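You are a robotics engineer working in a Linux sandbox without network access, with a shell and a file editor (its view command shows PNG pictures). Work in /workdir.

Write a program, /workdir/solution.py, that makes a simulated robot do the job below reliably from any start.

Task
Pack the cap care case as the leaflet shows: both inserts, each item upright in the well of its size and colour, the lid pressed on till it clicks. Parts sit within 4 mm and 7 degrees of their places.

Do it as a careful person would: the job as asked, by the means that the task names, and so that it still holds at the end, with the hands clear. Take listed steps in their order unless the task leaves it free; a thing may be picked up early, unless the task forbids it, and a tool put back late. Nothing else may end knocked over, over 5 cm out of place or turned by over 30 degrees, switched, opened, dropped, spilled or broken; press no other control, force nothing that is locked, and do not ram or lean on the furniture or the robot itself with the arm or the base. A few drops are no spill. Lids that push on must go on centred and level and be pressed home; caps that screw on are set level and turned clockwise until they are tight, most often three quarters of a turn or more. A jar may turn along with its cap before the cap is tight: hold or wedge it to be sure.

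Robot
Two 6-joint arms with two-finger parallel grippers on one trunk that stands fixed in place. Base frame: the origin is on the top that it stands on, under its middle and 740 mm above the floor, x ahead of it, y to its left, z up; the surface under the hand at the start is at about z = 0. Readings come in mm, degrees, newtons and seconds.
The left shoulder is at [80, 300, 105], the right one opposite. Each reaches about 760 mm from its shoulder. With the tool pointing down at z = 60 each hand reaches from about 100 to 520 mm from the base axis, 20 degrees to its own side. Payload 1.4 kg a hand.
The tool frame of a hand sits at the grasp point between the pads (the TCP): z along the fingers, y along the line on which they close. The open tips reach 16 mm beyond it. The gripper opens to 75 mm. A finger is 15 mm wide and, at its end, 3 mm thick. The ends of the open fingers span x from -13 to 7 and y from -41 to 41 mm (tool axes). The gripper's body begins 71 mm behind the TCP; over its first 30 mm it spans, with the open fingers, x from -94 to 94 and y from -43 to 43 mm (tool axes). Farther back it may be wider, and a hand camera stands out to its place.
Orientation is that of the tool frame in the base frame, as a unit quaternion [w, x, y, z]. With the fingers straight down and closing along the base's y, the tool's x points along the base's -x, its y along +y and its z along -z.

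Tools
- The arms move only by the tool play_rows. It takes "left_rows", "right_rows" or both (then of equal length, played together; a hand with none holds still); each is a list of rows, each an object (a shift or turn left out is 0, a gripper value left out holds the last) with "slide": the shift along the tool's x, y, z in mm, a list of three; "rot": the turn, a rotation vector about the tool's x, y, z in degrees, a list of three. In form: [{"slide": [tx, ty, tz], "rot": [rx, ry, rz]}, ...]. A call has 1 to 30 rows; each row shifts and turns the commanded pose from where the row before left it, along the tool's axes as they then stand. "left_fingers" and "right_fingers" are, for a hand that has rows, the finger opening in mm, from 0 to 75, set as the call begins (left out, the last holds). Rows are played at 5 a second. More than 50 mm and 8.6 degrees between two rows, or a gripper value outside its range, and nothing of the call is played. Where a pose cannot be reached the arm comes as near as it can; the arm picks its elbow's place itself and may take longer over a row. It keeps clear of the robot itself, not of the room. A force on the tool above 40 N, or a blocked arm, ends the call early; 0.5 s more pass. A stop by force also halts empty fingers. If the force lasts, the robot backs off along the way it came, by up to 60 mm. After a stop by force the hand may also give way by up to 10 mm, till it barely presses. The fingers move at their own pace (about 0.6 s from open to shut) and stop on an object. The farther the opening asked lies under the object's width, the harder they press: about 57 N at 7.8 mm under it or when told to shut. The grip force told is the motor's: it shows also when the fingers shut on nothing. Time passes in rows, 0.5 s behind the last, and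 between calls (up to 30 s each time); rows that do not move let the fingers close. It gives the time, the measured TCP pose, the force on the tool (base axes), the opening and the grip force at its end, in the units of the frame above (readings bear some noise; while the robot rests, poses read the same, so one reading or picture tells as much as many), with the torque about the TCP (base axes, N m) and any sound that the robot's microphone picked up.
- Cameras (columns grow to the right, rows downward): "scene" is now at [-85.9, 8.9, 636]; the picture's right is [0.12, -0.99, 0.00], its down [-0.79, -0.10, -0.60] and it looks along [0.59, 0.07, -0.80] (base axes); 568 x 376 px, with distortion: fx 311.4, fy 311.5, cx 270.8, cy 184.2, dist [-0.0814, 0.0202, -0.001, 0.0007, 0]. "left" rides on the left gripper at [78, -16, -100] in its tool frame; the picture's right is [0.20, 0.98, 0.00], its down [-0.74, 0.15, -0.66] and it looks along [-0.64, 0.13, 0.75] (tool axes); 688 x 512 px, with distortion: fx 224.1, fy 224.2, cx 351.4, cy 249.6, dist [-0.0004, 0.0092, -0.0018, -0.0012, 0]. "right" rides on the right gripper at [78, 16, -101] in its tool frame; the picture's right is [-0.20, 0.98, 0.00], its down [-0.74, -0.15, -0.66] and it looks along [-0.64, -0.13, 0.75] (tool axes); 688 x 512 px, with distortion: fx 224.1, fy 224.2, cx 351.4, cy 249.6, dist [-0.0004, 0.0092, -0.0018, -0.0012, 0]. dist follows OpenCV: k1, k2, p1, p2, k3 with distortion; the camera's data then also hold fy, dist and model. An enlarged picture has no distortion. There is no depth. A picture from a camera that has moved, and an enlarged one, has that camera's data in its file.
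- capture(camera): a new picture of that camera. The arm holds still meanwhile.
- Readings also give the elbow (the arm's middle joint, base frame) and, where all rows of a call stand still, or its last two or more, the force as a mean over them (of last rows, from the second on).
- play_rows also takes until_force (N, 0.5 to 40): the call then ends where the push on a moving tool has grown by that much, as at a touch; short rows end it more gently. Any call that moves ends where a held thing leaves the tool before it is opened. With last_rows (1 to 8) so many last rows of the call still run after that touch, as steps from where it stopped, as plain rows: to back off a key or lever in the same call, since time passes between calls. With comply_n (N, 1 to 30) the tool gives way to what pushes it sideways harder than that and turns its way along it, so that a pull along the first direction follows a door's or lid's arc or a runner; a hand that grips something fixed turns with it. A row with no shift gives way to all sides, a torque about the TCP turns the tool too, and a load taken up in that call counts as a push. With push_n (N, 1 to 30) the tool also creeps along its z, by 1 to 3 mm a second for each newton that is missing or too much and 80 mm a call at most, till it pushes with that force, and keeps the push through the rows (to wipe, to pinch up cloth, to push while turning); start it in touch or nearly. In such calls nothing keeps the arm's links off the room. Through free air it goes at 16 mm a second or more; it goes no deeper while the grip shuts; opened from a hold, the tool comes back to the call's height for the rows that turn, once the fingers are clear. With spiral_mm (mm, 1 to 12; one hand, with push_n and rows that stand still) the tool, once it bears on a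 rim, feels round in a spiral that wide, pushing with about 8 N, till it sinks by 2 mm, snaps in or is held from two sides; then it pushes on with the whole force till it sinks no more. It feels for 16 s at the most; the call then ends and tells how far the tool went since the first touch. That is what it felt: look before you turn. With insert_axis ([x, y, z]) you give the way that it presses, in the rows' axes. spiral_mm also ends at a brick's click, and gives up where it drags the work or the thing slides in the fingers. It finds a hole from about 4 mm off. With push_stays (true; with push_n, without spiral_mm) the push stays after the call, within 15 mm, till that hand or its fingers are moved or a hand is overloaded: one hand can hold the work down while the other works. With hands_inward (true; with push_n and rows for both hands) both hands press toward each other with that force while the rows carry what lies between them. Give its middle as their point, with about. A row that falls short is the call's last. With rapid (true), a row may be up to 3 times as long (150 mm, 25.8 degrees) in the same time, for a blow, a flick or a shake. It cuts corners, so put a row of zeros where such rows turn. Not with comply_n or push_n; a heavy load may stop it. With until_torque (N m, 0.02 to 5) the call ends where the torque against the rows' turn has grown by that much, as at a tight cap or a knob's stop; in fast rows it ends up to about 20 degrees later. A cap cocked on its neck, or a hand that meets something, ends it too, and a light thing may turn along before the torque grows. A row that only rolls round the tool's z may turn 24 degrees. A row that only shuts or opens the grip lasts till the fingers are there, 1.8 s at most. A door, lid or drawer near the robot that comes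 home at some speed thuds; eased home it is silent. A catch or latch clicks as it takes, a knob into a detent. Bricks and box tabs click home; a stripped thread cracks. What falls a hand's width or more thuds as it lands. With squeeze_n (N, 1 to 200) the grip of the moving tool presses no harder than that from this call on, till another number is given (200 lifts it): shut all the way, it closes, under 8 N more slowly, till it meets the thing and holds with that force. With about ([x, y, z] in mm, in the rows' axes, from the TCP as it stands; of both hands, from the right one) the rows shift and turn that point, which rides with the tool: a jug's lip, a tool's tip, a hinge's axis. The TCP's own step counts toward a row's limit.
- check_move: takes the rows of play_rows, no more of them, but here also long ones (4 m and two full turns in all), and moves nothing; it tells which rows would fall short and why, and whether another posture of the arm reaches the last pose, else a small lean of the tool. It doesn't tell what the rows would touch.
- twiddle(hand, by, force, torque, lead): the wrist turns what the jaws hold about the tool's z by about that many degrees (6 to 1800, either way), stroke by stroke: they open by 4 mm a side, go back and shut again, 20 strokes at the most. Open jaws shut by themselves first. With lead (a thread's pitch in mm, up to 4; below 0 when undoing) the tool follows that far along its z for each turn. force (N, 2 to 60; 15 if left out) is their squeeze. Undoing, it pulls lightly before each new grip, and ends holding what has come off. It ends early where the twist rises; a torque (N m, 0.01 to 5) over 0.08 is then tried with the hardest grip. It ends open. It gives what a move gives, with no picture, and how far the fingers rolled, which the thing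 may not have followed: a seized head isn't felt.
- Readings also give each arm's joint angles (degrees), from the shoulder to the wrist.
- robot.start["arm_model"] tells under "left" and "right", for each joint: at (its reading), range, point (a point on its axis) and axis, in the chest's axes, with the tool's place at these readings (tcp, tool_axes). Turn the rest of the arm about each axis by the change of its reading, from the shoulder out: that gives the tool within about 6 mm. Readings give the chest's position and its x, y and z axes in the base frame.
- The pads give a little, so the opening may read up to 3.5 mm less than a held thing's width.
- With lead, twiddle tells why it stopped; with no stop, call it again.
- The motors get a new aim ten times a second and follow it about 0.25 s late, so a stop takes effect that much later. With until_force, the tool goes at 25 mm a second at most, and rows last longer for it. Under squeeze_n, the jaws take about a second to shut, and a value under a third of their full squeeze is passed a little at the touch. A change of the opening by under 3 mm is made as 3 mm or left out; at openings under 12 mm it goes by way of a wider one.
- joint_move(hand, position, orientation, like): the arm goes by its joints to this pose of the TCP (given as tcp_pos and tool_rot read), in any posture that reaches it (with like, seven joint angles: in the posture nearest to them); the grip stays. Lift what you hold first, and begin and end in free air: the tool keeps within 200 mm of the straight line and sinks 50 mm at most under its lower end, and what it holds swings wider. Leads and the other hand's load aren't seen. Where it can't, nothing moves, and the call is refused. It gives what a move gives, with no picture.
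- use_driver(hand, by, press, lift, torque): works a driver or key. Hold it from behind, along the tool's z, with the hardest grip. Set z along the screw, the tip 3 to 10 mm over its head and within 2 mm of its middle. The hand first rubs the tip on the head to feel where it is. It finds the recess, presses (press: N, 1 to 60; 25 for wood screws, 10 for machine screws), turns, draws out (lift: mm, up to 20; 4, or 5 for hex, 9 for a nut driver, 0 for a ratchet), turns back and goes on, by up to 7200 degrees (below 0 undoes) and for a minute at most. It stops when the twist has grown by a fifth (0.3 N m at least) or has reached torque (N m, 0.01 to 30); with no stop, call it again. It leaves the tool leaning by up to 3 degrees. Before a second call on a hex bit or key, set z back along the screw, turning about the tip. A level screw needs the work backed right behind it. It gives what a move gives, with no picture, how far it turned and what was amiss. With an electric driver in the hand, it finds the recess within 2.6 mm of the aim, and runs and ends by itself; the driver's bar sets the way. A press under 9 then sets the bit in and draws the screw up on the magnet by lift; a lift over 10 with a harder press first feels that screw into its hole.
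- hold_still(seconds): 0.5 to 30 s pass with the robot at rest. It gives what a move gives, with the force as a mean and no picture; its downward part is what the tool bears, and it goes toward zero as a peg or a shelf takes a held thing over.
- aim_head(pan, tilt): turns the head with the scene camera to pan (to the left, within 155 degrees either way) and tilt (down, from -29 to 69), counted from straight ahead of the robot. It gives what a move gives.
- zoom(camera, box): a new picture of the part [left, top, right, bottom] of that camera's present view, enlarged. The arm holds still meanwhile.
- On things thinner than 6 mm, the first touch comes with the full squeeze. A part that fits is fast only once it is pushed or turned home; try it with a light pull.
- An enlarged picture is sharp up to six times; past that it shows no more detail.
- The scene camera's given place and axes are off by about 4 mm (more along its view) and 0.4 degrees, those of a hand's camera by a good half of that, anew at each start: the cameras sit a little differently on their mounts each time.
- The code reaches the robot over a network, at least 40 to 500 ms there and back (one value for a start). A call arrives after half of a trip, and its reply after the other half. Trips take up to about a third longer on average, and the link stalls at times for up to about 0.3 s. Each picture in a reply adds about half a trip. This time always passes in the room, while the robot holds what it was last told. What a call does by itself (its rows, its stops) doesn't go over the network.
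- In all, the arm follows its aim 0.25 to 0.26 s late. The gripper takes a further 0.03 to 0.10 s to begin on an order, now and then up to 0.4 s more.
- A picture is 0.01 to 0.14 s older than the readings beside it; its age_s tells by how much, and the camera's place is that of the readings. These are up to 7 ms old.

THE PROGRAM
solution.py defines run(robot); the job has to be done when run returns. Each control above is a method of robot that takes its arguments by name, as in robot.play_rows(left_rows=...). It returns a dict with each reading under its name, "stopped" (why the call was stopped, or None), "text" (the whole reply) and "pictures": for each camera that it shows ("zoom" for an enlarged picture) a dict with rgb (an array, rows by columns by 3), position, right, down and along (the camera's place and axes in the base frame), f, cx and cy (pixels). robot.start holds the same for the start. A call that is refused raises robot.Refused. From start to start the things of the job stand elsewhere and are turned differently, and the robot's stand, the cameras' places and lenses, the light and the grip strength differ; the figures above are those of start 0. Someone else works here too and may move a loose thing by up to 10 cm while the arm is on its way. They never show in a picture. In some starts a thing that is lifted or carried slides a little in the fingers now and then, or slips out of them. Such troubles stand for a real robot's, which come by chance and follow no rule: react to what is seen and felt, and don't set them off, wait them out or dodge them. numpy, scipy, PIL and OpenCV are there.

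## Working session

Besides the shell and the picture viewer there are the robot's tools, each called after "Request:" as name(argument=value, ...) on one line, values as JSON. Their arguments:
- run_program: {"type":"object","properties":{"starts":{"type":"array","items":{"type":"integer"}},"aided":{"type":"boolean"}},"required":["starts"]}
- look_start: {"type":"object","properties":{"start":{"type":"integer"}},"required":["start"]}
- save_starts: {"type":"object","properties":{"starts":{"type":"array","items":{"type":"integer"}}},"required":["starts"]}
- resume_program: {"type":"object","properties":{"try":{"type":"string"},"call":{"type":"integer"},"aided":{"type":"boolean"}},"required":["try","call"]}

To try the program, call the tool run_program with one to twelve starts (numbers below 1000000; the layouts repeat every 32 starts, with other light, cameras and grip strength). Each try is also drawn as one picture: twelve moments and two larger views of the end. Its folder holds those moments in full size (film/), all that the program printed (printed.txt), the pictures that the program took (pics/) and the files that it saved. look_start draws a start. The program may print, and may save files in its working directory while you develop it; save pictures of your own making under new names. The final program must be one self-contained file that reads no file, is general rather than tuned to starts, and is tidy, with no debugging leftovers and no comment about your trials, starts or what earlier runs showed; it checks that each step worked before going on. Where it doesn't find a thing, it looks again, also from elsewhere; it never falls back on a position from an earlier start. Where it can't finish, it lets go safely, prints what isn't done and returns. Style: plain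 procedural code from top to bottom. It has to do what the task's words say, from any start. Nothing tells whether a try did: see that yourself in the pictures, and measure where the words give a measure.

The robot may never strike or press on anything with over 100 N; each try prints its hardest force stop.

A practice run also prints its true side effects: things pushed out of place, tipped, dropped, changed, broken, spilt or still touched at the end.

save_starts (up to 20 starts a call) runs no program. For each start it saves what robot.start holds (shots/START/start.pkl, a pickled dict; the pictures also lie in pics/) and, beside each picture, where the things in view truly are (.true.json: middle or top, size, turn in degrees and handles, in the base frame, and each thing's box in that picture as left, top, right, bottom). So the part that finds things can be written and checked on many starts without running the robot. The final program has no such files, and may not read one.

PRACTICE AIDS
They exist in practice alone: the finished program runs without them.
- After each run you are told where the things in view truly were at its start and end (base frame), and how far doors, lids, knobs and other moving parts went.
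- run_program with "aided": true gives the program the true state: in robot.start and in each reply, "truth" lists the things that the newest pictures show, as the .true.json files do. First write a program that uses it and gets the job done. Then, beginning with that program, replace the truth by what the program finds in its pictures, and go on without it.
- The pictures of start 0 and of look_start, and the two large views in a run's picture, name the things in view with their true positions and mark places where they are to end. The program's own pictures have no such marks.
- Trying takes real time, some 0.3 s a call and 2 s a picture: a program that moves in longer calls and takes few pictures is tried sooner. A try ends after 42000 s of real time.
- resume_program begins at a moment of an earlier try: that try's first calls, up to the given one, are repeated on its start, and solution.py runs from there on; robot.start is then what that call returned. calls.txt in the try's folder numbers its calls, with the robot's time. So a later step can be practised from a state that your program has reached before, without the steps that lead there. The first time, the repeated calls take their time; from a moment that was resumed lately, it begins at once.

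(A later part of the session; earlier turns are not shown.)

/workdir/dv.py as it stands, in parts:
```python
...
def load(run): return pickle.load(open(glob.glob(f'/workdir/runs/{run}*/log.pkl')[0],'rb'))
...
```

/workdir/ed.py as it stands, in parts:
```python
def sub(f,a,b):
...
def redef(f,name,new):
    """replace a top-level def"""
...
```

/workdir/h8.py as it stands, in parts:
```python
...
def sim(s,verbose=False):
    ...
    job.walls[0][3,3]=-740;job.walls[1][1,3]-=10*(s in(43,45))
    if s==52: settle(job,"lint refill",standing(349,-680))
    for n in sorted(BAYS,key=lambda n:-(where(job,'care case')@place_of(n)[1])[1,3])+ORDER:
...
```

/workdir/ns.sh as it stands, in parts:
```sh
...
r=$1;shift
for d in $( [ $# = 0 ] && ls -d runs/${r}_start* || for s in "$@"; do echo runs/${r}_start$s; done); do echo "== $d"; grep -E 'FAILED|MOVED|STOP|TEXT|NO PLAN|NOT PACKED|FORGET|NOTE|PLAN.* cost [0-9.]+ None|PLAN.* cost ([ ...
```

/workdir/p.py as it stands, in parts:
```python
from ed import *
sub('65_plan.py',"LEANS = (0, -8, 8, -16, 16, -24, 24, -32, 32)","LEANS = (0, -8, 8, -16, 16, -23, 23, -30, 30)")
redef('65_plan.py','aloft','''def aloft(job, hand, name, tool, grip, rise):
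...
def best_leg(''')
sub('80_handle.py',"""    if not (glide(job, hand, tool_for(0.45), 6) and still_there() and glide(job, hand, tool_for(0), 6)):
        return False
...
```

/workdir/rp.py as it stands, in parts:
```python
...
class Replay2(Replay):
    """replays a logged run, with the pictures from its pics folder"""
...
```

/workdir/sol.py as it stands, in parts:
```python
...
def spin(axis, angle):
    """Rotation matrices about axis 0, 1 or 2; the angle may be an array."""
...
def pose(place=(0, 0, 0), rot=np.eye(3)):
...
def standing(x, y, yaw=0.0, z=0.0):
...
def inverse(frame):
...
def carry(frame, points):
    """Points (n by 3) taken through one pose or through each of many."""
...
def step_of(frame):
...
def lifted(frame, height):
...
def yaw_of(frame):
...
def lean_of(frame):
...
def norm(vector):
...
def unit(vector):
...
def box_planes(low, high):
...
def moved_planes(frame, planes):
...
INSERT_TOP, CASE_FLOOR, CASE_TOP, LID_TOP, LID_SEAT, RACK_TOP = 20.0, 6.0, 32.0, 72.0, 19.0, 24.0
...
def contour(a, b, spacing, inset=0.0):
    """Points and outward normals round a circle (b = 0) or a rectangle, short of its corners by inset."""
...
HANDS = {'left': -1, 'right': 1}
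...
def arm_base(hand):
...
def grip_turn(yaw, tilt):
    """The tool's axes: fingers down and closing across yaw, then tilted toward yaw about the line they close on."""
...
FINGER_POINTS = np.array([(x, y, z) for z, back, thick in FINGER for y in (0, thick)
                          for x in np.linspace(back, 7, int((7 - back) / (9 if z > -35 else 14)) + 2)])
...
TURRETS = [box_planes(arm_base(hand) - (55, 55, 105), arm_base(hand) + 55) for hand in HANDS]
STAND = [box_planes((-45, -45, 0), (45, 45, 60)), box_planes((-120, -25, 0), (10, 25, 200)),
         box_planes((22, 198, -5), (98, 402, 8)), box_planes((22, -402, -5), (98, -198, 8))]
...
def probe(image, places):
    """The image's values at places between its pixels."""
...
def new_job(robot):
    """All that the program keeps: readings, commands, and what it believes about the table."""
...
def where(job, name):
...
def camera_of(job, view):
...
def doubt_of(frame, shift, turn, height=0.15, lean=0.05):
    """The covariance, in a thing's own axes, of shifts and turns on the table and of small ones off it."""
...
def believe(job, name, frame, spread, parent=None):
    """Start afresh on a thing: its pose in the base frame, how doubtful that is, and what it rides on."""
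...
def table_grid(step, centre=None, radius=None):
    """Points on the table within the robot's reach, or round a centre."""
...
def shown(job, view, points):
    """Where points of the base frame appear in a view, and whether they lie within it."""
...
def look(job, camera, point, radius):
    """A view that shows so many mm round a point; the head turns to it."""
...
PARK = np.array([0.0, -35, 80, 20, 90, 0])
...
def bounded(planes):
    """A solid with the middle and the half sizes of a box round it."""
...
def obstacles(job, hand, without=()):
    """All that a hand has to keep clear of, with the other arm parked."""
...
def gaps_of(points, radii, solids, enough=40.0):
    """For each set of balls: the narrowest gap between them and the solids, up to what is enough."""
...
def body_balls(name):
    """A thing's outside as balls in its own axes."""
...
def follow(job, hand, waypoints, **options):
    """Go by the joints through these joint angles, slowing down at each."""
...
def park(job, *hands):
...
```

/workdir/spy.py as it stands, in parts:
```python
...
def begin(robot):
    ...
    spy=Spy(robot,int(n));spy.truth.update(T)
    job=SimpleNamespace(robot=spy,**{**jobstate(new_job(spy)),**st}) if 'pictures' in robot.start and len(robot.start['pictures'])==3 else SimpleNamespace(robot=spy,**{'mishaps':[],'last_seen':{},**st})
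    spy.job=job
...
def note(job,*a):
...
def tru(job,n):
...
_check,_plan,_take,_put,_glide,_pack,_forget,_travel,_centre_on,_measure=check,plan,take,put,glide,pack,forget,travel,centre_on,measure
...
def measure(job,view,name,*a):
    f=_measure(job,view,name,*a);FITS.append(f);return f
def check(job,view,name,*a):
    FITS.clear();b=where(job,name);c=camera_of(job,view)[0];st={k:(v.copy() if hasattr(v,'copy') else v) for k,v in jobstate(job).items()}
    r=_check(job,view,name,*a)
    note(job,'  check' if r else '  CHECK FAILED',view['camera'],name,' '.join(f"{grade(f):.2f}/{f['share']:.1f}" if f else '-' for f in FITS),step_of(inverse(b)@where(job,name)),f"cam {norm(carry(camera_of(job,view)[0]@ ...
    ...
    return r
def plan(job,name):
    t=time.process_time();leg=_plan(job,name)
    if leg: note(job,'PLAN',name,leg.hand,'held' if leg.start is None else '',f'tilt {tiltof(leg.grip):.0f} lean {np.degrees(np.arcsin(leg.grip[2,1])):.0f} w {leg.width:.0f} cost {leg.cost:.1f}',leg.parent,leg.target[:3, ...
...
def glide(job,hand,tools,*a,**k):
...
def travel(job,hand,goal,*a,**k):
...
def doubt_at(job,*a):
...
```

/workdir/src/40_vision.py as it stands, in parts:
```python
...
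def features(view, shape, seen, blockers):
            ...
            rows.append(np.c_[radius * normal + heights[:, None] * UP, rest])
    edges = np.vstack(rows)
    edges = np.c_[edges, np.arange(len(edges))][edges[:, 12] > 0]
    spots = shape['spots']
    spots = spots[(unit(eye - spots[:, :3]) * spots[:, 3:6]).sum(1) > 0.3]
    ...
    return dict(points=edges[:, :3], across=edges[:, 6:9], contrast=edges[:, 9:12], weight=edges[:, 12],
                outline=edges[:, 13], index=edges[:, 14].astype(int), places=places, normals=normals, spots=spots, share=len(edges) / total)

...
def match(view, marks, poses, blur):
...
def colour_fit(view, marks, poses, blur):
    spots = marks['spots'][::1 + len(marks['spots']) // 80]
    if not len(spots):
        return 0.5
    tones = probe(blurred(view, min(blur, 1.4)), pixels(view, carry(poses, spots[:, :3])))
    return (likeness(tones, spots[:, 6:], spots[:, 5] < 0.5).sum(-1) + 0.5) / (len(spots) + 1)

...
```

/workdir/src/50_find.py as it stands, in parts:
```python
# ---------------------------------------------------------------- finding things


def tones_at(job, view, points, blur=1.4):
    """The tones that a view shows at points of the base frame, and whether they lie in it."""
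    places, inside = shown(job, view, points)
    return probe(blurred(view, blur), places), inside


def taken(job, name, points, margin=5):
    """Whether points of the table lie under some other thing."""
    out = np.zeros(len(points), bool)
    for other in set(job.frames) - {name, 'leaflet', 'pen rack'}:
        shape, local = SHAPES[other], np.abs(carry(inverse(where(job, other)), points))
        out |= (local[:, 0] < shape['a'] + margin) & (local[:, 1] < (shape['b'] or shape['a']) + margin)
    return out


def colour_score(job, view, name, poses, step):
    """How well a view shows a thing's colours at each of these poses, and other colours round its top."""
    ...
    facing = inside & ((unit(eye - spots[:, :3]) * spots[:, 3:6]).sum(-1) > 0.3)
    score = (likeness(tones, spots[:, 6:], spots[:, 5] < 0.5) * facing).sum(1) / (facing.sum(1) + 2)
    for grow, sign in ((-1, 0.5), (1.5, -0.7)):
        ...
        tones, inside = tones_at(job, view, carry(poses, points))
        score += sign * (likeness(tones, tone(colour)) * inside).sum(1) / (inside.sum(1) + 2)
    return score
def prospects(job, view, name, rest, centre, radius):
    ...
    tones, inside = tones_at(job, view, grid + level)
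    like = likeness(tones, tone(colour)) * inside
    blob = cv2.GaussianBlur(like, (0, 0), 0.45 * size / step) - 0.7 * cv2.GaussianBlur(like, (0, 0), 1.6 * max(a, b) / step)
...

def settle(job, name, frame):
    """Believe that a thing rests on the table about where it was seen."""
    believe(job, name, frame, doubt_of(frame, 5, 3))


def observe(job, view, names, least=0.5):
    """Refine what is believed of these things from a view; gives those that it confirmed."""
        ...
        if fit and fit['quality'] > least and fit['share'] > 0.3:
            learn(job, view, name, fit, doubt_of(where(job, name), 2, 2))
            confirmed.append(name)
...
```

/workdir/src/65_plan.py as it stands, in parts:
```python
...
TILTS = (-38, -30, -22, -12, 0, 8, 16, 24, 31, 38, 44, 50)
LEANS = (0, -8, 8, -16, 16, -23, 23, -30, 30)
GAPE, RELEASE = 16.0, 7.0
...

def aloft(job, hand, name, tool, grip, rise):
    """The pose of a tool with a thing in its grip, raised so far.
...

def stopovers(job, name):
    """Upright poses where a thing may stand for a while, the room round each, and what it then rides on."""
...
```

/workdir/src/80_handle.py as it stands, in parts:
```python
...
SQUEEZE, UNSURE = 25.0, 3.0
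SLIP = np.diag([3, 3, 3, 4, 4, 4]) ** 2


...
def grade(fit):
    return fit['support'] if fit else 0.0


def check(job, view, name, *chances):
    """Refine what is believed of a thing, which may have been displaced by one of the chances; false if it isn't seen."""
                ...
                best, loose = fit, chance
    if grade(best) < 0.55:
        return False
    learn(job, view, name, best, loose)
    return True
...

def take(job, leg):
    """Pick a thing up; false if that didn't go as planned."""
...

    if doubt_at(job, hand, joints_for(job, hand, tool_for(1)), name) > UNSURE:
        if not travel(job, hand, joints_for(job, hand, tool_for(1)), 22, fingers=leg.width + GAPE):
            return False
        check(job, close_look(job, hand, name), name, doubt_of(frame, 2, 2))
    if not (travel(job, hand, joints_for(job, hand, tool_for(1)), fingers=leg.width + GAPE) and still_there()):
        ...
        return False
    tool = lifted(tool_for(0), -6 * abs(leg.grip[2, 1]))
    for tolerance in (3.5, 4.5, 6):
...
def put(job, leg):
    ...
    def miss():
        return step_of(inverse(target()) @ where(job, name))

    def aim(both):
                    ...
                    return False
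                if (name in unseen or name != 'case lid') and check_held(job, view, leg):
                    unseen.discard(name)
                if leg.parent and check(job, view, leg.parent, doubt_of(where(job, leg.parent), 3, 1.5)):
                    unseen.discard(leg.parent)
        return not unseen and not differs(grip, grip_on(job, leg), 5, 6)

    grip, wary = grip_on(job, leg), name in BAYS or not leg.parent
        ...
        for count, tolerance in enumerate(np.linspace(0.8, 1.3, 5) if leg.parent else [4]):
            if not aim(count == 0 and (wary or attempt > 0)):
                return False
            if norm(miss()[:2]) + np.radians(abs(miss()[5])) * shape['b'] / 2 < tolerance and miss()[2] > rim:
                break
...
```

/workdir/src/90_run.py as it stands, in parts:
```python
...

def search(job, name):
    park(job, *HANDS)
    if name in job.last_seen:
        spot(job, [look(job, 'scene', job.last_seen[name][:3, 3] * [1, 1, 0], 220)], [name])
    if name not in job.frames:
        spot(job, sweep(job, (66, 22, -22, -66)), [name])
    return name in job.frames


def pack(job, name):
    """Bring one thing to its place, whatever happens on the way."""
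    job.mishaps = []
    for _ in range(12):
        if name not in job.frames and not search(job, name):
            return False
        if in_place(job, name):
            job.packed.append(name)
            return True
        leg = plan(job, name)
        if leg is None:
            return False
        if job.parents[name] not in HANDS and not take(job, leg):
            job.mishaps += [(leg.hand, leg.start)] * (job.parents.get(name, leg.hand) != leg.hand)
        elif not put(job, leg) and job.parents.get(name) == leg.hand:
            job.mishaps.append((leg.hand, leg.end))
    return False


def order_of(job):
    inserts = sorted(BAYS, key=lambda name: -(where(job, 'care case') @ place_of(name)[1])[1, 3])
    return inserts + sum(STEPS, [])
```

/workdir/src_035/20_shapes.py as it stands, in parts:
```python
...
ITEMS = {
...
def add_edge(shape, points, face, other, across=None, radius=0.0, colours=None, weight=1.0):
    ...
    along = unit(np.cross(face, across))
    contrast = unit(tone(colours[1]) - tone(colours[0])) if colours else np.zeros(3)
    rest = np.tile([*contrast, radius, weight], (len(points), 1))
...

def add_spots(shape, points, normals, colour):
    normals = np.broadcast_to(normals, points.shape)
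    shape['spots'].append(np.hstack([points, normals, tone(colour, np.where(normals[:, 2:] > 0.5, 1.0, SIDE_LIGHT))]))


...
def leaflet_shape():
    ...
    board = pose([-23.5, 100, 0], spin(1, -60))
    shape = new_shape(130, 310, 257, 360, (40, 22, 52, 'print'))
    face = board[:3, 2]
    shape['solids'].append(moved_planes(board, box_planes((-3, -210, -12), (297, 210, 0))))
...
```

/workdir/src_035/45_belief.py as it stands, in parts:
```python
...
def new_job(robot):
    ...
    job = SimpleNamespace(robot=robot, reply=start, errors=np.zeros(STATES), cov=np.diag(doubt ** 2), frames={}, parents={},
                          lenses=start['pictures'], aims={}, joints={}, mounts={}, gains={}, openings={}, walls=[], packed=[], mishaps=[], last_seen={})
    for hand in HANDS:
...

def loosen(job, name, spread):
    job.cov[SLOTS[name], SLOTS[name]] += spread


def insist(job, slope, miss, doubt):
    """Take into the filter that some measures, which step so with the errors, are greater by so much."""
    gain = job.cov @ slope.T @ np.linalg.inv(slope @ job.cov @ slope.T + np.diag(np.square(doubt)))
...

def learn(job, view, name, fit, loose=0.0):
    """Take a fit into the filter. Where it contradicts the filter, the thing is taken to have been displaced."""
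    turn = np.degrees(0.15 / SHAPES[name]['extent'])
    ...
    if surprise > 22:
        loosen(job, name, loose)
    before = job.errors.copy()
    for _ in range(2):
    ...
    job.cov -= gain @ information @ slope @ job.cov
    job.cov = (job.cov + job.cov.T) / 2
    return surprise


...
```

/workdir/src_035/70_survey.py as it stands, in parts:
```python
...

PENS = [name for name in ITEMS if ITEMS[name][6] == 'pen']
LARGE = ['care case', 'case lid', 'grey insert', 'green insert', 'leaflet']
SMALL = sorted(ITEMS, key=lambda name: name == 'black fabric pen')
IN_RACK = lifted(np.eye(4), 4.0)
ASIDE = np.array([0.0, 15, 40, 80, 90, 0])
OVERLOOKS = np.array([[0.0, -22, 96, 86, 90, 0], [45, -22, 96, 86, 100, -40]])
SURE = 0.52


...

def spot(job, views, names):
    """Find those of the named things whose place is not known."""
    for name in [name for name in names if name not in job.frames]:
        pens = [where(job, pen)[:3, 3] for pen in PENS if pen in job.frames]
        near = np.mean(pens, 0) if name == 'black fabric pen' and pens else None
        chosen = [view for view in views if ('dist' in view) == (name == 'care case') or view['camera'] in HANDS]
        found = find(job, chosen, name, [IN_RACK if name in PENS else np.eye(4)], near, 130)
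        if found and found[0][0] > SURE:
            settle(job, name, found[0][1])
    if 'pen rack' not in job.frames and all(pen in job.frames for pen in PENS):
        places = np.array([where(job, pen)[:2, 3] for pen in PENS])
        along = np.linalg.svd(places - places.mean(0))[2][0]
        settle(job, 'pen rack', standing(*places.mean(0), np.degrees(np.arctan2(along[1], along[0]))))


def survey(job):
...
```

View /workdir/pics/m.png

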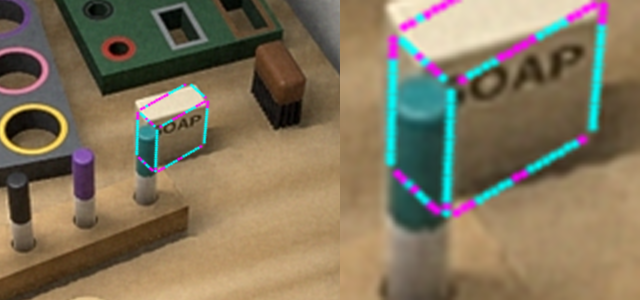

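```bash
cd /workdir; cat > /tmp/e.py <<'EOF'
import sys;sys.path.insert(0,'/workdir')
from ed import *
# ---- spots keep their colour; the light follows the world normal
redef('20_shapes.py','tone','''
def tone(colour, upward=1.0):
    """The tone of a colour on a face that looks upward by so much."""
    light = SIDE_LIGHT + (1 - SIDE_LIGHT) * np.clip(upward, 0, 1)
    return np.log(light * colour + 20)
''')
sub('20_shapes.py',"unit(tone(colours[1]) - tone(colours[0]))","unit(tone(COLOURS[colours[1]]) - tone(COLOURS[colours[0]]))")
redef('20_shapes.py','add_spots','''
def add_spots(shape, points, normals, colour):
    shape['spots'].append(np.hstack(np.broadcast_arrays(points, normals, COLOURS[colour])))
''')
sub('20_shapes.py',"""    shape = new_shape(130, 310, 257, 360, (40, 22, 52, 'print'))
""","""    shape = new_shape(75, 210, 257, 360, (40, 22, 52, 'print'))
    shape['middle'] = carry(board, [[148.5, 0, 0]])[0]
""")
redef('40_vision.py','likeness','''
def likeness(tones, colour, upward=1.0):
    """From 0 to 1: how well tones fit a colour on a face that looks upward by so much, allowing for shade and gloss."""
    wanted = tone(colour, np.asarray(upward)[..., None])
    gap = tones - wanted
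    light = gap.mean(-1)
    gap = gap - light[..., None]
    hue = wanted - wanted.mean(-1, keepdims=True)
    strength = norm(hue)
    fade = (gap * unit(hue)).sum(-1)
    off = np.maximum((gap * gap).sum(-1) - fade ** 2, 0)
    miss = (off / (0.085 + 0.1 * strength) ** 2 + (fade / (0.11 + 0.28 * strength)) ** 2
            + (light / (0.4 + 0.12 * (upward < 0.5))) ** 2)
    return np.exp(-0.5 * miss)
''')
sub('40_vision.py',"""    spots = marks['spots'][::1 + len(marks['spots']) // 80]
    if not len(spots):
        return 0.5
""","""    spots = marks['spots'][::1 + len(marks['spots']) // 80]
    if not len(spots):
        return 0.5
    upward = spots[:, 3:6] @ (view['pose'] @ marks['seen'])[2, :3]
""")
sub('40_vision.py',"likeness(tones, spots[:, 6:], spots[:, 5] < 0.5)","likeness(tones, spots[:, 6:], upward)")
sub('40_vision.py',"""                outline=edges[:, 13], index=edges[:, 14].astype(int), places=places, normals=normals, spots=spots, share=len(edges) / total)""",
"""                outline=edges[:, 13], places=places, normals=normals, spots=spots, seen=seen, share=len(edges) / total)""")
sub('40_vision.py',"""    edges = np.vstack(rows)
    edges = np.c_[edges, np.arange(len(edges))][edges[:, 12] > 0]
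""","""    edges = np.vstack(rows)
    edges = edges[edges[:, 12] > 0]
""")
sub('50_find.py',"likeness(tones, spots[:, 6:], spots[:, 5] < 0.5)","likeness(tones, spots[:, 6:], spots[:, 5])")
sub('50_find.py',"(likeness(tones, tone(colour)) * inside).sum(1)","(likeness(tones, COLOURS[colour]) * inside).sum(1)")
sub('50_find.py',"like = likeness(tones, tone(colour)) * inside","like = likeness(tones, COLOURS[colour]) * inside")
redef('50_find.py','taken','''
def taken(job, name, points, margin=5):
    """Whether points of the table lie under some other thing."""
    out = np.zeros(len(points), bool)
    for other in set(job.frames) - {name, 'pen rack'}:
        shape, frame = SHAPES[other], where(job, other)
        local = np.abs(carry(inverse(frame), points) - shape['middle'])
        out |= (local < np.array([shape['a'], shape['b'] or shape['a'], shape['height'] / 2 + 8]) + margin).all(1)
    return out
''')
redef('50_find.py','find','''
def rests_of(name):
    """The ways in which a thing may rest with its middle over the origin: upright first, then on its sides."""
    shape = SHAPES[name]
    sides = [(spin(1, 90), shape['a'])] * (name in ITEMS) + [(spin(0, 90), shape['b'])] * (name in ITEMS and shape['b'] > 0)
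    return [np.eye(4)] + [pose(half * UP, turn) @ pose(-shape['middle']) for turn, half in sides]


def rummage(job, view, name, centre, radius):
    """The likeliest poses, with their scores, of a thing that may have fallen: on the table, or askew on something."""
    shape, back = SHAPES[name], inverse(camera_of(job, view)[0])
    scale = view['f'] / carry(back, [centre])[0, 2]
    cells = table_grid(4 / scale, centre, radius).reshape(-1, 3)
    cells = cells[shown(job, view, cells)[1]]
    raised = taken(job, name, cells, 5 + shape['a'] * (name not in ITEMS))
    found = []
    for rest, level in itertools.product(rests_of(name), (0, CASE_FLOOR + INSERT_TOP)):
        places = cells[raised if level else ~taken(job, name, cells, 0)] + level * UP
        period = shape['period'] if lean_of(rest) < 45 else 360
        for yaw in np.arange(0, period or 1, np.clip(500 / shape['extent'], 6, 15)) if len(places) else ():
            turned = standing(0, 0, yaw) @ rest
            marks = features(view, shape, back @ pose(centre + level * UP) @ turned, ())
            if len(marks['points']) >= 12:
                score = match(view, marks, back @ pose(places) @ turned, 2.0)
                found.append((score.max(), pose(places[np.argmax(score)]) @ turned, view, None if level else rest))
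    found.sort(key=lambda option: -option[0])
    return [option for option in found if option[3] is not None][:20] + [option for option in found if option[3] is None][:10]


def try_pose(job, view, name, guess, rest):
    """A sighting of a thing near a guess, as (quality, pose, rest); without a rest it may lie anyhow."""
    shape, camera = SHAPES[name], camera_of(job, view)[0]
    turn = 4 if shape['extent'] > 60 else 10 * bool(shape['period'] or lean_of(guess) > 45)
    believe(job, name, guess, doubt_of(guess, 2 + shape['extent'] / 25, turn, *((6, 10) if rest is None else ())))
    fit = measure(job, view, name)
    del job.frames[name], job.parents[name]
    if not fit:
        return 0.0, guess, rest
    frame = camera @ fit['seen']
    if rest is not None:
        foot = frame @ inverse(rest)
        sight = foot[:3, 3] - camera[:3, 3]
        x, y, _ = foot[:3, 3] - sight * foot[2, 3] / min(sight[2], -1)
        frame = standing(x, y, yaw_of(foot)) @ rest
    return fit['quality'] * min(1, 0.4 + fit['share']) - 0.06 * (rest is None), frame, rest


def find(job, views, name, centre=None, radius=None):
    """The sightings of a thing that stands upright, best first."""
    rest, found = IN_RACK if name in PENS else np.eye(4), []
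    options = [option for view in views for option in prospects(job, view, name, rest, centre, radius)]
    for _, frame, view, _ in sorted(options, key=lambda option: -option[0])[:8]:
        found += [try_pose(job, view, name, frame @ standing(0, 0, turn), rest) for turn in (0, 180)[:1 + (name in BAYS)]]
        if max(sight[0] for sight in found) > CERTAIN:
            break
    return sorted(found, key=lambda sight: -sight[0])


def adopt(job, name, sights, least):
    """Believe the best of some sightings if it is good enough; the head looks closely at doubtful ones."""
    shape, places, closer = SHAPES[name], [], []
    sights = sorted(sights, key=lambda sight: -sight[0])
    if name in ITEMS and least < CERTAIN and sights and sights[0][0] < CERTAIN:
        for quality, frame, rest in sights:
            middle = carry(frame, [shape['middle']])[0]
            if quality > 0.3 and len(places) < 3 and all(norm(middle - place) > 25 for place in places):
                places.append(middle)
                view = look(job, 'scene', middle, shape['extent'] + 45)
                near = [sight for sight in sights if norm(carry(sight[1], [shape['middle']])[0] - middle) < 25][:6]
                again = max([try_pose(job, view, name, *sight[1:]) for sight in near], key=lambda sight: sight[0])
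                closer.append(again if again[0] else (quality, frame, rest))
    quality, frame, rest = max(closer or sights, key=lambda sight: sight[0], default=(0, None, None))
    if quality > least:
        believe(job, name, frame, doubt_of(frame, 5, 3, *((6, 5) if rest is None else ())))
''')
sub('50_find.py',"""# ---------------------------------------------------------------- finding things
""","""# ---------------------------------------------------------------- finding things

PENS = [name for name in ITEMS if ITEMS[name][6] == 'pen']
LARGE = ['care case', 'case lid', 'grey insert', 'green insert', 'leaflet']
SMALL = sorted(ITEMS, key=lambda name: name == 'black fabric pen')
IN_RACK = lifted(np.eye(4), 4.0)
SURE, CERTAIN = 0.52, 0.7
""")
sub('50_find.py','''def settle(job, name, frame):
    """Believe that a thing rests on the table about where it was seen."""
    believe(job, name, frame, doubt_of(frame, 5, 3))


''','')
sub('70_survey.py',"""PENS = [name for name in ITEMS if ITEMS[name][6] == 'pen']
LARGE = ['care case', 'case lid', 'grey insert', 'green insert', 'leaflet']
SMALL = sorted(ITEMS, key=lambda name: name == 'black fabric pen')
IN_RACK = lifted(np.eye(4), 4.0)
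""","")
sub('70_survey.py',"SURE = 0.52\n","")
redef('70_survey.py','spot','''
def spot(job, views, names):
    """Find those of the named things whose place is not known; first the plain ones, as these may hide a part of the others."""
    for least, name in itertools.product((CERTAIN, SURE), names):
        if name not in job.frames and (name in ITEMS or least == SURE):
            pens = [where(job, pen)[:3, 3] for pen in PENS if pen in job.frames]
            near = np.mean(pens, 0) if name == 'black fabric pen' and pens else None
            chosen = [view for view in views if ('dist' in view) == (name == 'care case') or view['camera'] in HANDS]
            adopt(job, name, find(job, chosen, name, near, 130), least)
    if 'pen rack' not in job.frames and all(pen in job.frames for pen in PENS):
        places = np.array([where(job, pen)[:2, 3] for pen in PENS])
        along = np.linalg.svd(places - places.mean(0))[2][0]
        frame = standing(*places.mean(0), np.degrees(np.arctan2(along[1], along[0])))
        believe(job, 'pen rack', frame, doubt_of(frame, 5, 3))
''')
EOF
python3 /tmp/e.py; ./build.sh spy.py e19.py; cat > s1.py <<'EOF'
from rp import *
G=spot.__globals__;_adopt=adopt;_look=look
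class Stop(Exception): pass
def ad(job,name,sights,least):
    _adopt(job,name,sights,least)
    q=max([s[0] for s in sights],default=0)
    if least==SURE: print('  ',name,round(q,2),end=';')
G['adopt']=ad
for d in sys.argv[1:]:
    job=new_job(Replay2(d));t=time.time()
    for hand in HANDS:
        joints = job.joints[hand]
        follow(job, hand, [np.array([joints[0], -10, 72, 80, 90, joints[5]]), np.array([0, -25, 80, 70, 90, 0]), PARK])
    views = sweep(job, (66, 22, -22, -66))
    def lk(job,cam,p,r): return min([v for v in views if 'dist' not in v],key=lambda v:norm(shown(job,v,[p])[0][0]-[284,188]))
    G['look']=lk
    spot(job, views, LARGE);find_walls(job, views);spot(job, views, SMALL)
    T={t['name']:t for t in job.robot.start['truth']}
    print(d[-2:],f'{time.time()-t:.0f}s missing',[n for n in LARGE+SMALL if n not in job.frames],'wrong',[n for n in job.frames if n in T and n!='leaflet' and norm(where(job,n)[:2,3]-T[n]['centre'][:2])>12])
EOF
export OMP_NUM_THREADS=1; python3 s1.py runs/037_start{94,66,71,74} > /tmp/a.txt 2>&1 & python3 s1.py runs/037_start{75,76,77,89} > /tmp/b.txt 2>&1; wait; cat /tmp/a.txt /tmp/b.txt
```

```text
   care case 0.7;   case lid 0.76;   grey insert 0.76;   green insert 0.79;   leaflet 0.76;   wax jar 0.68;   wash bottle 0.64;   stain soap 0.52;   teal fabric pen 0.66;   red fabric pen 0.7;   black fabric pen 0.67;94 19s missing [] wrong []
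   care case 0.66;   case lid 0.81;   grey insert 0.78;   green insert 0.79;   leaflet 0.72;   proofer bottle 0.68;   black fabric pen 0.69;66 15s missing [] wrong []
   care case 0.56;   case lid 0.75;   grey insert 0.8;   green insert 0.84;   leaflet 0.75;   teal fabric pen 0.63;   purple fabric pen 0.66;   red fabric pen 0.63;   black fabric pen 0.53;71 18s missing [] wrong []
   care case 0.69;   case lid 0.79;   grey insert 0.77;   green insert 0.82;   leaflet 0.76;   wash bottle 0.59;   sweatband tape 0.28;   teal fabric pen 0.65;   purple fabric pen 0.67;   black fabric pen 0.61;74 18s missing ['sweatband tape'] wrong []
   care case 0.61;   case lid 0.77;   grey insert 0.75;   green insert 0.74;   leaflet 0.71;   balm jar 0.68;   rinse bottle 0.63;   wash bottle 0.61;   sweatband tape 0.3;   teal fabric pen 0.59;   purple fabric pen 0.67;   red fabric pen 0.68;   black fabric pen 0.56;75 21s missing ['sweatband tape'] wrong []
   care case 0.66;   case lid 0.77;   grey insert 0.71;   green insert 0.76;   leaflet 0.77;   teal fabric pen 0.68;   black fabric pen 0.62;76 15s missing [] wrong []
   care case 0.65;   case lid 0.74;   grey insert 0.72;   green insert 0.73;   leaflet 0.78;   wash bottle 0.62;   black fabric pen 0.68;77 15s missing [] wrong ['grey insert', 'green insert', 'teal fabric pen', 'purple fabric pen']
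   care case 0.68;   case lid 0.77;   grey insert 0.75;   green insert 0.74;   leaflet 0.77;   balm jar 0.64;   wax jar 0.68;   wash bottle 0.59;   lint refill 0.59;   suede eraser 0.34;   teal fabric pen 0.7;   black fabric pen 0.65;89 20s missing ['suede eraser'] wrong []
```

```bash
cd /workdir; cat > /tmp/e.py <<'EOF'
import sys;sys.path.insert(0,'/workdir')
from ed import *
sub('70_survey.py',"adopt(job, name, find(job, chosen, name, near, 130), least)","adopt(job, name, find(job, chosen, name, near, 130), least - 0.08 * (name in LARGE))")
# ---- planning
sub('65_plan.py','''def aloft(''','''def fallen_grips(name):
    """Like grips_of, for a thing on its side: steep ones, with the fingertips short of the table."""
    shape = SHAPES[name]
    sides = [(0, shape['a'], shape['b'] or shape['a'])] + [(90, shape['b'], shape['a'])] * bool(shape['b'])
    poses, widths, costs = [], [], []
    for (yaw, half, across), tilt, level in itertools.product(sides, STEEP_TILTS, (shape['height'] / 2, shape['height'] - 10)):
        turn, side = grip_turn(0, tilt), np.sign(tilt)
        tips = FINGER_POINTS[FINGER_POINTS[:, 2] > 0] @ turn.T
        place = side * (min(half - 1.5, 12) - (side * tips[:, 0]).max()), 0, level - (turn @ [-1, 0, 10])[2]
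        poses.append(standing(0, 0, yaw) @ pose(place, turn))
        widths.append(20.6 if 'bottle' in name and level > 60 else 2 * across)
        costs.append(0.0 if abs(tilt) < 62 else 3.0)
    return SimpleNamespace(poses=turns_of(name) @ np.array(poses), widths=np.array(widths), costs=np.array(costs))


def aloft(''')
sub('65_plan.py',"LEANS = (","STEEP_TILTS = (-90, -55, -48, -41, -35, 44, 50, 55, 61, 75, 90)\nLEANS = (")
redef('65_plan.py','stopovers','''
def stopovers(job, name, rest):
    """Poses where a thing may rest so for a while, the room round each, and what it then rides on."""
    shape, grid = SHAPES[name], table_grid(5)
    points = grid.reshape(-1, 3) + 8 * UP
    free = cv2.resize(job.bare, grid.shape[1::-1]).ravel() > -0.5
    case = moved_planes(where(job, 'care case'), box_planes((-154, -99, 0), (154, 99, CASE_TOP)))
    for planes in STAND + TURRETS + job.walls + solids_of(job, set(job.frames) - {name}) + [case]:
        free &= (planes[:, :3] @ points.T - planes[:, 3:]).max(0) > 0
    distance = 5 * cv2.distanceTransform(np.uint8(free.reshape(grid.shape[:2])), cv2.DIST_L2, 5) - 3
    x, y, _ = grid[::4, ::4][distance[::4, ::4] > min(shape['a'], shape['b'] or shape['a'])].T
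    yaws = np.arange(0, (shape['period'] or 1) if lean_of(rest) < 45 else 360, 15 if name in LARGE else 30)
    frames = standing(x[:, None], y[:, None], yaws).reshape(-1, 4, 4) @ rest
    frames = frames[np.minimum(*[norm(frames[:, :2, 3] - arm_base(hand)[:2]) for hand in HANDS]) < 560]
    sizes = itertools.product((1, 0.6, 0.2), [0]) if name in LARGE else itertools.product([1], (0, shape['height']))
    outline = np.vstack([contour(shape['a'] * part, shape['b'] * part, 12)[0] + height * UP for part, height in sizes])
    room = probe(distance, (carry(frames, outline) - grid[0, 0])[..., 1::-1] / 5).min(-1)
    frames, room = frames[room > 8], np.minimum(room[room > 8], 60)
    bays = [standing(x, 0, turn, CASE_FLOOR) for insert, x in BAYS.items() for turn in (0, 180) if name in BAYS and insert not in job.packed]
    frames = np.concatenate([frames, where(job, 'care case') @ np.reshape(bays, (-1, 4, 4))])
    return frames, np.r_[room, [8] * len(bays)], [None] * len(room) + ['care case'] * len(bays)
''')
redef('65_plan.py','plan','''
def relay(job, name, grips, takes, rest, later, puts, least):
    """The best leg to a stopover, counting the leg from there to the puts in one of the later grips; None unless under least."""
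    frames, room, parents = stopovers(job, name, rest)
    chosen = np.flatnonzero((np.random.default_rng(0).random(len(frames)) < 2500 / len(frames)) | (room == 8))
    frames, room, best = frames[chosen], room[chosen], None
    hope = hope_of(job, name, grips, takes, frames) + hope_of(job, name, later, puts, frames) + 20 / room
    for _ in range(25):
        if not len(hope) or hope.min() >= least:
            break
        index = np.argmin(hope)
        frame, parent = frames[index], parents[chosen[index]]
        hope[(norm(frames[:, :3, 3] - frame[:3, 3]) < 45) & (norm(frames[:, :3, :3] - frame[:3, :3]).max(-1) < 0.35)] = NEVER
        onward = 20 / room[index] + min((station(job, put.hand, name, later, frame, GAPE, put.costs < NEVER).costs + put.costs + later.costs).min()
                                        for put in puts)
        if onward < least:
            pairs = [(take, station(job, take.hand, name, grips, frame, RELEASE if parent else GAPE, take.costs < NEVER)) for take in takes]
            leg = best_leg(job, name, grips, pairs, parent)
            if leg and leg.cost + onward < least:
                best, least = leg, leg.cost + onward - 1.5
    return best


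def plan(job, name, onward=True):
    """The next leg of a thing's way to its place: straight there if it can be, else to where it can be taken anew.

    A thing that can't go on so, or isn't to, is put where it is easy to take, if it is held or lies on its side.
    """
    usual, frame, holder, best = grips_of(name), where(job, name), job.parents[name], None
    rests = rests_of(name)
    rest = rests[0] if lean_of(frame) < 60 else max(rests, key=lambda rest: abs(rest[2, :2] @ frame[2, :2]))
    grips = later = usual if rest is rests[0] else fallen_grips(name)
    if holder in HANDS:
        grip = inverse(frame) @ true_tool(job, holder)
        grips = SimpleNamespace(poses=turns_of(name) @ grip, widths=np.array([job.openings[holder] + 1]), costs=np.zeros(1))
        takes = [SimpleNamespace(hand=holder, rise=0, costs=np.zeros(1), grips=[grip], at=[None], above=[job.joints[holder]])]
    else:
        takes = [station(job, hand, name, grips, frame, GAPE) for hand in HANDS]
    if onward:
        parent, local = place_of(name)
        place = where(job, parent) @ local
        best = best_leg(job, name, grips, [(take, station(job, take.hand, name, grips, place, RELEASE)) for take in takes], parent)
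        if not best or best.cost > 6:
            puts = [station(job, hand, name, usual, place, RELEASE) for hand in HANDS]
            best = relay(job, name, grips, takes, rests[0], usual, puts, best.cost - 1 - 10 * (name in PENS) if best else NEVER) or best
    if not best and (holder in HANDS or rest is not rests[0]):
        anywhere = [SimpleNamespace(hand=hand, costs=NEVER * (later.costs > 2)) for hand in HANDS]
        best = relay(job, name, grips, takes, rest, later, anywhere, NEVER)
    return best
''')
# ---- filter: a chance may also lie with the arm
redef('45_belief.py','loosen','''
def loosen(job, name, spread):
    """Add to the doubt about a thing's pose, or about the play of an arm."""
    slot = np.arange(STATES)[SLOTS[name]][16 * (name in HANDS):][:6]
    job.cov[np.ix_(slot, slot)] += spread
''')
sub('45_belief.py','''def learn(job, view, name, fit, loose=0.0):
    """Take a fit into the filter. Where it contradicts the filter, the thing is taken to have been displaced."""''',
'''def learn(job, view, name, fit, loose, culprit):
    """Take a fit into the filter. Where it contradicts the filter, the culprit is taken to have been displaced."""''')
sub('45_belief.py',"        loosen(job, name, loose)\n","        loosen(job, culprit, loose)\n")
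sub('45_belief.py',"    job.cov = (job.cov + job.cov.T) / 2\n    return surprise\n","    job.cov = (job.cov + job.cov.T) / 2\n")
sub('50_find.py',"learn(job, view, name, fit, doubt_of(where(job, name), 2, 2))","learn(job, view, name, fit, doubt_of(where(job, name), 2, 2), name)")
sub('80_handle.py',"def check(job, view, name, *chances):","def check(job, view, name, *chances, culprit=None):")
sub('80_handle.py',"""    if grade(best) < 0.55:
        return False
    learn(job, view, name, best, loose)""","""    if grade(best) < 0.55:
        return False
    learn(job, view, name, best, loose, culprit or name)""")
sub('80_handle.py',"return fit['support'] if fit else 0.0","return fit['support'] if fit and fit['share'] > 0.12 else 0.0")
sub('80_handle.py',"SLIP = np.diag([3, 3, 3, 4, 4, 4]) ** 2","SLIP = np.diag([3, 3, 3, 4, 4, 4]) ** 2\nGIVE = np.diag([3, 3, 3, 0.5, 0.5, 0.5]) ** 2")
sub('80_handle.py',"""                if (name in unseen or name != 'case lid') and check_held(job, view, leg):
                    unseen.discard(name)
""","""                if name not in unseen and name != 'case lid':
                    check(job, view, name, GIVE, culprit=hand)
                if name in unseen and check_held(job, view, leg):
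                    unseen.discard(name)
""")
sub('80_handle.py',"""        return step_of(inverse(target()) @ where(job, name))
""","""        return step_of(pose(-target()[:3, 3]) @ where(job, name) @ pose(rot=target()[:3, :3].T))
""")
sub('80_handle.py',"""        return not unseen and not differs(grip, grip_on(job, leg), 5, 6)
""","""        if leg.parent in unseen and leg.parent not in job.parents.values():
            forget(job, leg.parent)
        return not unseen and not differs(grip, grip_on(job, leg), 5, 6)
""")
sub('80_handle.py',"""            if not aim(count == 0 and (wary or attempt > 0)):
                return False
""","""            if not aim(name in BAYS or count == 0 and (wary or attempt > 0)):
                glide(job, hand, lifted(true_tool(job, hand), 15), 5)
                return False
""")
sub('80_handle.py',"""    if doubt_at(job, hand, joints_for(job, hand, tool_for(1)), name) > UNSURE:
        if not travel(job, hand, joints_for(job, hand, tool_for(1)), 22, fingers=leg.width + GAPE):
            return False
        check(""","""    if not (travel(job, hand, joints_for(job, hand, tool_for(1)), 22, fingers=leg.width + GAPE) and undisturbed(job, name)):
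        return False
    if doubt_at(job, hand, joints_for(job, hand, tool_for(1)), name) > UNSURE:
        check(""")
sub('80_handle.py',"tool = lifted(tool_for(0), -6 * abs(leg.grip[2, 1]))","tool = lifted(tool_for(0), -6 * abs(leg.grip[2, 1]) - 1.5 * (lean_of(frame) > 60))")
sub('80_handle.py','''def take(job, leg):''','''def undisturbed(job, name):
    """Whether the loose things between a thing and the case still stand where they stood; any that doesn't is forgotten."""
    here, case = where(job, name)[:3, 3], where(job, 'care case')[:3, 3]
    view = look(job, 'scene', 0.7 * here + 0.3 * case, 300)
    for other in [other for other in SMALL + LARGE[:4] if other not in job.parents.values() and job.parents.get(other, name) is None]:
        fit = measure(job, view, other) if other != name and in_sight(job, view, other) else None
        if fit and fit['share'] > 0.5 and fit['quality'] < 0.4 and job.alarms.count(other) < 2:
            closer = close_look(job, 'scene', other)
            if not check(job, closer, other, doubt_of(where(job, other), 2, 2)):
                job.alarms.append(other)
                forget(job, other)
    return not job.last_seen


def take(job, leg):''')
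sub('45_belief.py',"packed=[], mishaps=[], last_seen={})","packed=[], mishaps=[], alarms=[], last_seen={})")
redef('90_run.py','search','''
def search(job, name):
    """Find a thing that is not where it was believed to be: near there, else anywhere, then with each arm out of the way."""
    last = job.last_seen.pop(name, None)
    park(job, *HANDS)
    for hand in ('near', 'far', *HANDS):
        if hand == 'near' and last is not None:
            centres = [carry(last, [SHAPES[name]['middle']])[0] * [1, 1, 0]]
            views = [look(job, 'scene', centres[0], 150 + SHAPES[name]['extent'])]
        elif hand == 'far' or hand in HANDS and travel(job, hand, ASIDE):
            views = sweep(job, (66, 22, -22, -66) if hand == 'far' else np.multiply((-85, -55, -20), HANDS[hand]).tolist())
            centres = [view['pose'][:3, 3] - view['pose'][:3, 2] * view['pose'][2, 3] / view['pose'][2, 2] for view in views]
        else:
            continue
        sights = find(job, views, name)
        if max([sight[0] for sight in sights], default=0) < CERTAIN:
            options = [option for view, centre in zip(views, centres) for option in rummage(job, view, name, centre, 250)]
            sights += [try_pose(job, view, name, frame, rest) for _, frame, view, rest in options]
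        adopt(job, name, sights, SURE)
        if name in job.frames:
            break
    if name == 'care case' and name in job.frames and last is not None and where(job, name)[:3, 0] @ last[:3, 0] < 0:
        turn_round(job, name)
    return name in job.frames
''')
redef('90_run.py','pack','''
def pack(job, name):
    """Bring one thing to its place, whatever happens on the way."""
    job.mishaps, doubted = [], False
    for _ in range(14):
        for lost in list(job.last_seen):
            search(job, lost)
            job.mishaps = []
        if not all(needed in job.frames or search(job, needed) for needed in (place_of(name)[0], name)):
            return False
        if in_place(job, name):
            job.packed.append(name)
            return True
        leg, held = plan(job, name), job.parents[name] in HANDS
        if leg is None:
            if held or doubted:
                return False
            forget(job, name)
            doubted = True
        elif not held and not take(job, leg):
            job.mishaps += [(leg.hand, leg.start)] * (job.parents.get(name) != leg.hand)
        elif not put(job, leg):
            job.mishaps.append((leg.hand, leg.end))
    return False
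''')
EOF
python3 /tmp/e.py; python3 - <<'EOF'
s=open('/workdir/spy.py').read()
s=s.replace("def check(job,view,name,*a):","def check(job,view,name,*a,**k):").replace("r=_check(job,view,name,*a)","r=_check(job,view,name,*a,**k)")
s=s.replace("def plan(job,name):\n    t=time.process_time();leg=_plan(job,name)","def plan(job,name,*a,**k):\n    t=time.process_time();leg=_plan(job,name,*a,**k)")
s=s.replace("{'mishaps':[],'last_seen':{},**st}","{'mishaps':[],'alarms':[],'last_seen':{},**st}")
s+='''_search=search
def search(job,name):
    t=time.process_time();r=_search(job,name);f=where(job,name) if r else None
    note(job,'SEARCH',name,f'{time.process_time()-t:.0f}s',tru(job,name),r and (carry(f,[SHAPES[name]['middle']])[0],round(float(lean_of(f)))));return r
'''
open('/workdir/spy.py','w').write(s)
EOF
sed -i "s/FORGET|NOTE/FORGET|SEARCH|NOTE/" ns.sh; ./build.sh spy.py e19.py; sed -i 's/settle(job,"lint refill",standing(349,-680))/believe(job,"lint refill",standing(349,-680),np.eye(6))/' h8.py
cat > h10.py <<'EOF'
from h8 import *
# fallen things: lay one down at random and plan till it is home
rnd=np.random.default_rng(int(sys.argv[1]))
for trial in range(int(sys.argv[2])):
    d=rnd.choice(sorted(glob.glob('runs/037_start*')));L=open(d+'/notes.txt').read().split('\n');import re
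    C=[(re.match(r'\[(\d+)',l)[1],n) for l in L for n in ITEMS if 'PLAN '+n in l]
    C=[c for c in C if os.path.exists(d+f'/snap{c[0]}.pkl')]
    if not C: continue
    c,n=C[rnd.integers(len(C))];st,T=pickle.load(open(d+f'/snap{c}.pkl','rb'));job=SimpleNamespace(robot=None,**st);job.mishaps=[]
    rest=rests_of(n)[1]
    for _ in range(50):
        p=where(job,n)[:2,3]+rnd.normal(size=2)*40;f=standing(*p,rnd.uniform(0,360))@rest
        if gaps_of(carry(f,body_balls(n)[:,:3])[None],0,obstacles(job,'left',[n])+[bounded(t) for t in TURRETS])[0]>5: break
    believe(job,n,f,np.eye(6));out=[];t=time.time()
    for hop in range(5):
        leg=plan(job,n)
        if leg is None: out.append('FAIL');break
        g=where(job,leg.parent)@leg.target;out.append(f"{leg.hand[0]} t{np.degrees(np.arccos(-leg.grip[2,2])):.0f} c{leg.cost:.1f} {'home' if leg.parent else 'up' if lean_of(g)<45 else 'side'}")
        believe(job,n,g,np.eye(6),leg.parent)
        if leg.parent: break
    print(d[-2:],n,p.round(),f'{time.time()-t:.0f}s',' | '.join(out),flush=True)
EOF
export OMP_NUM_THREADS=1; timeout 550 python3 h10.py 1 20 > /tmp/a.txt 2>&1 & timeout 550 python3 h10.py 2 20 > /tmp/b.txt 2>&1; wait; cat /tmp/a.txt /tmp/b.txt
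```

```text
75 felt brush [ 218. -257.] 6s r t90 c4.4 side | l t41 c1.3 up | r t8 c1.2 home
71 rinse bottle [357. 331.] 1s l t41 c2.8 home
77 sweatband tape [ 414. -336.] 1s r t41 c3.2 home
89 rinse bottle [235. -60.] 4s r t55 c1.1 up | r t8 c0.0 home
94 wax jar [182. 101.] 3s l t41 c1.4 up | l t16 c0.2 home
66 teal fabric pen [ 236. -494.] 1s r t41 c5.1 home
94 rinse bottle [310. 605.] 9s l t90 c4.3 side | r t41 c4.1 home
75 suede eraser [ 378. -630.] 6s r t55 c1.5 side | r t41 c1.3 up | r t0 c0.1 home
66 stain soap [ 142. -221.] 16s r t90 c4.6 side | r t48 c9.1 up | r t0 c1.2 home
77 red fabric pen [ 313. -409.] 0s r t41 c3.0 home
89 wash bottle [148. -76.] 4s r t61 c2.4 up | r t8 c0.0 home
94 felt brush [ 449. -353.] 1s FAIL
77 black fabric pen [ 286. -469.] 0s r t41 c3.2 home
71 balm jar [250. 491.] 12s l t90 c3.5 side | l t41 c4.6 home
77 rinse bottle [310.  20.] 4s r t41 c3.8 home
77 black fabric pen [ 315. -394.] 3s r t55 c9.6 home
71 rinse bottle [345. 344.] 4s l t55 c5.5 up | l t0 c0.1 home
66 teal fabric pen [ 283. -517.] 0s r t41 c3.9 home
71 sweatband tape [ -49. -280.] 3s r t50 c5.5 home
89 proofer bottle [236. 228.] 9s l t90 c3.5 side | r t41 c2.7 home
76 purple fabric pen [ 303. -677.] 4s r t55 c3.6 up | r t8 c0.0 home
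77 red fabric pen [ 388. -347.] 15s r t90 c4.6 side | l t41 c1.7 up | r t8 c0.0 home
71 stain soap [ 152. -150.] 19s r t90 c4.5 side | r t41 c1.3 up | l t8 c1.1 home
75 balm jar [ 84. 159.] 9s l t75 c4.5 side | r t41 c4.7 home
71 sweatband tape [  -3. -181.] 1s l t41 c4.1 home
75 lint refill [ 296. -607.] 4s FAIL
94 wash bottle [248. 272.] 4s l t55 c1.4 up | l t24 c0.3 home
71 wax jar [228. 391.] 34s l t90 c3.9 side | r t55 c0.2 side | r t41 c1.0 up | l t8 c0.1 home
66 rinse bottle [181. 275.] 5s FAIL
75 stain soap [ 432. -363.] 5s r t55 c1.9 side | r t41 c2.3 up | r t0 c1.7 home
94 wax jar [143.  97.] 3s r t41 c0.9 up | l t16 c0.1 home
76 red fabric pen [ 410. -473.] 4s r t55 c2.1 up | r t8 c0.0 home
76 proofer bottle [346.  66.] 3s l t41 c0.8 up | r t16 c0.1 home
89 felt brush [ 129. -494.] 1s r t48 c2.1 up | r t8 c1.2 home
89 stain soap [ 217. -514.] 3s r t48 c1.6 up | r t0 c1.6 home
77 black fabric pen [ 340. -395.] 0s r t41 c4.5 home
76 wash bottle [230. -31.] 0s r t41 c5.2 home
```

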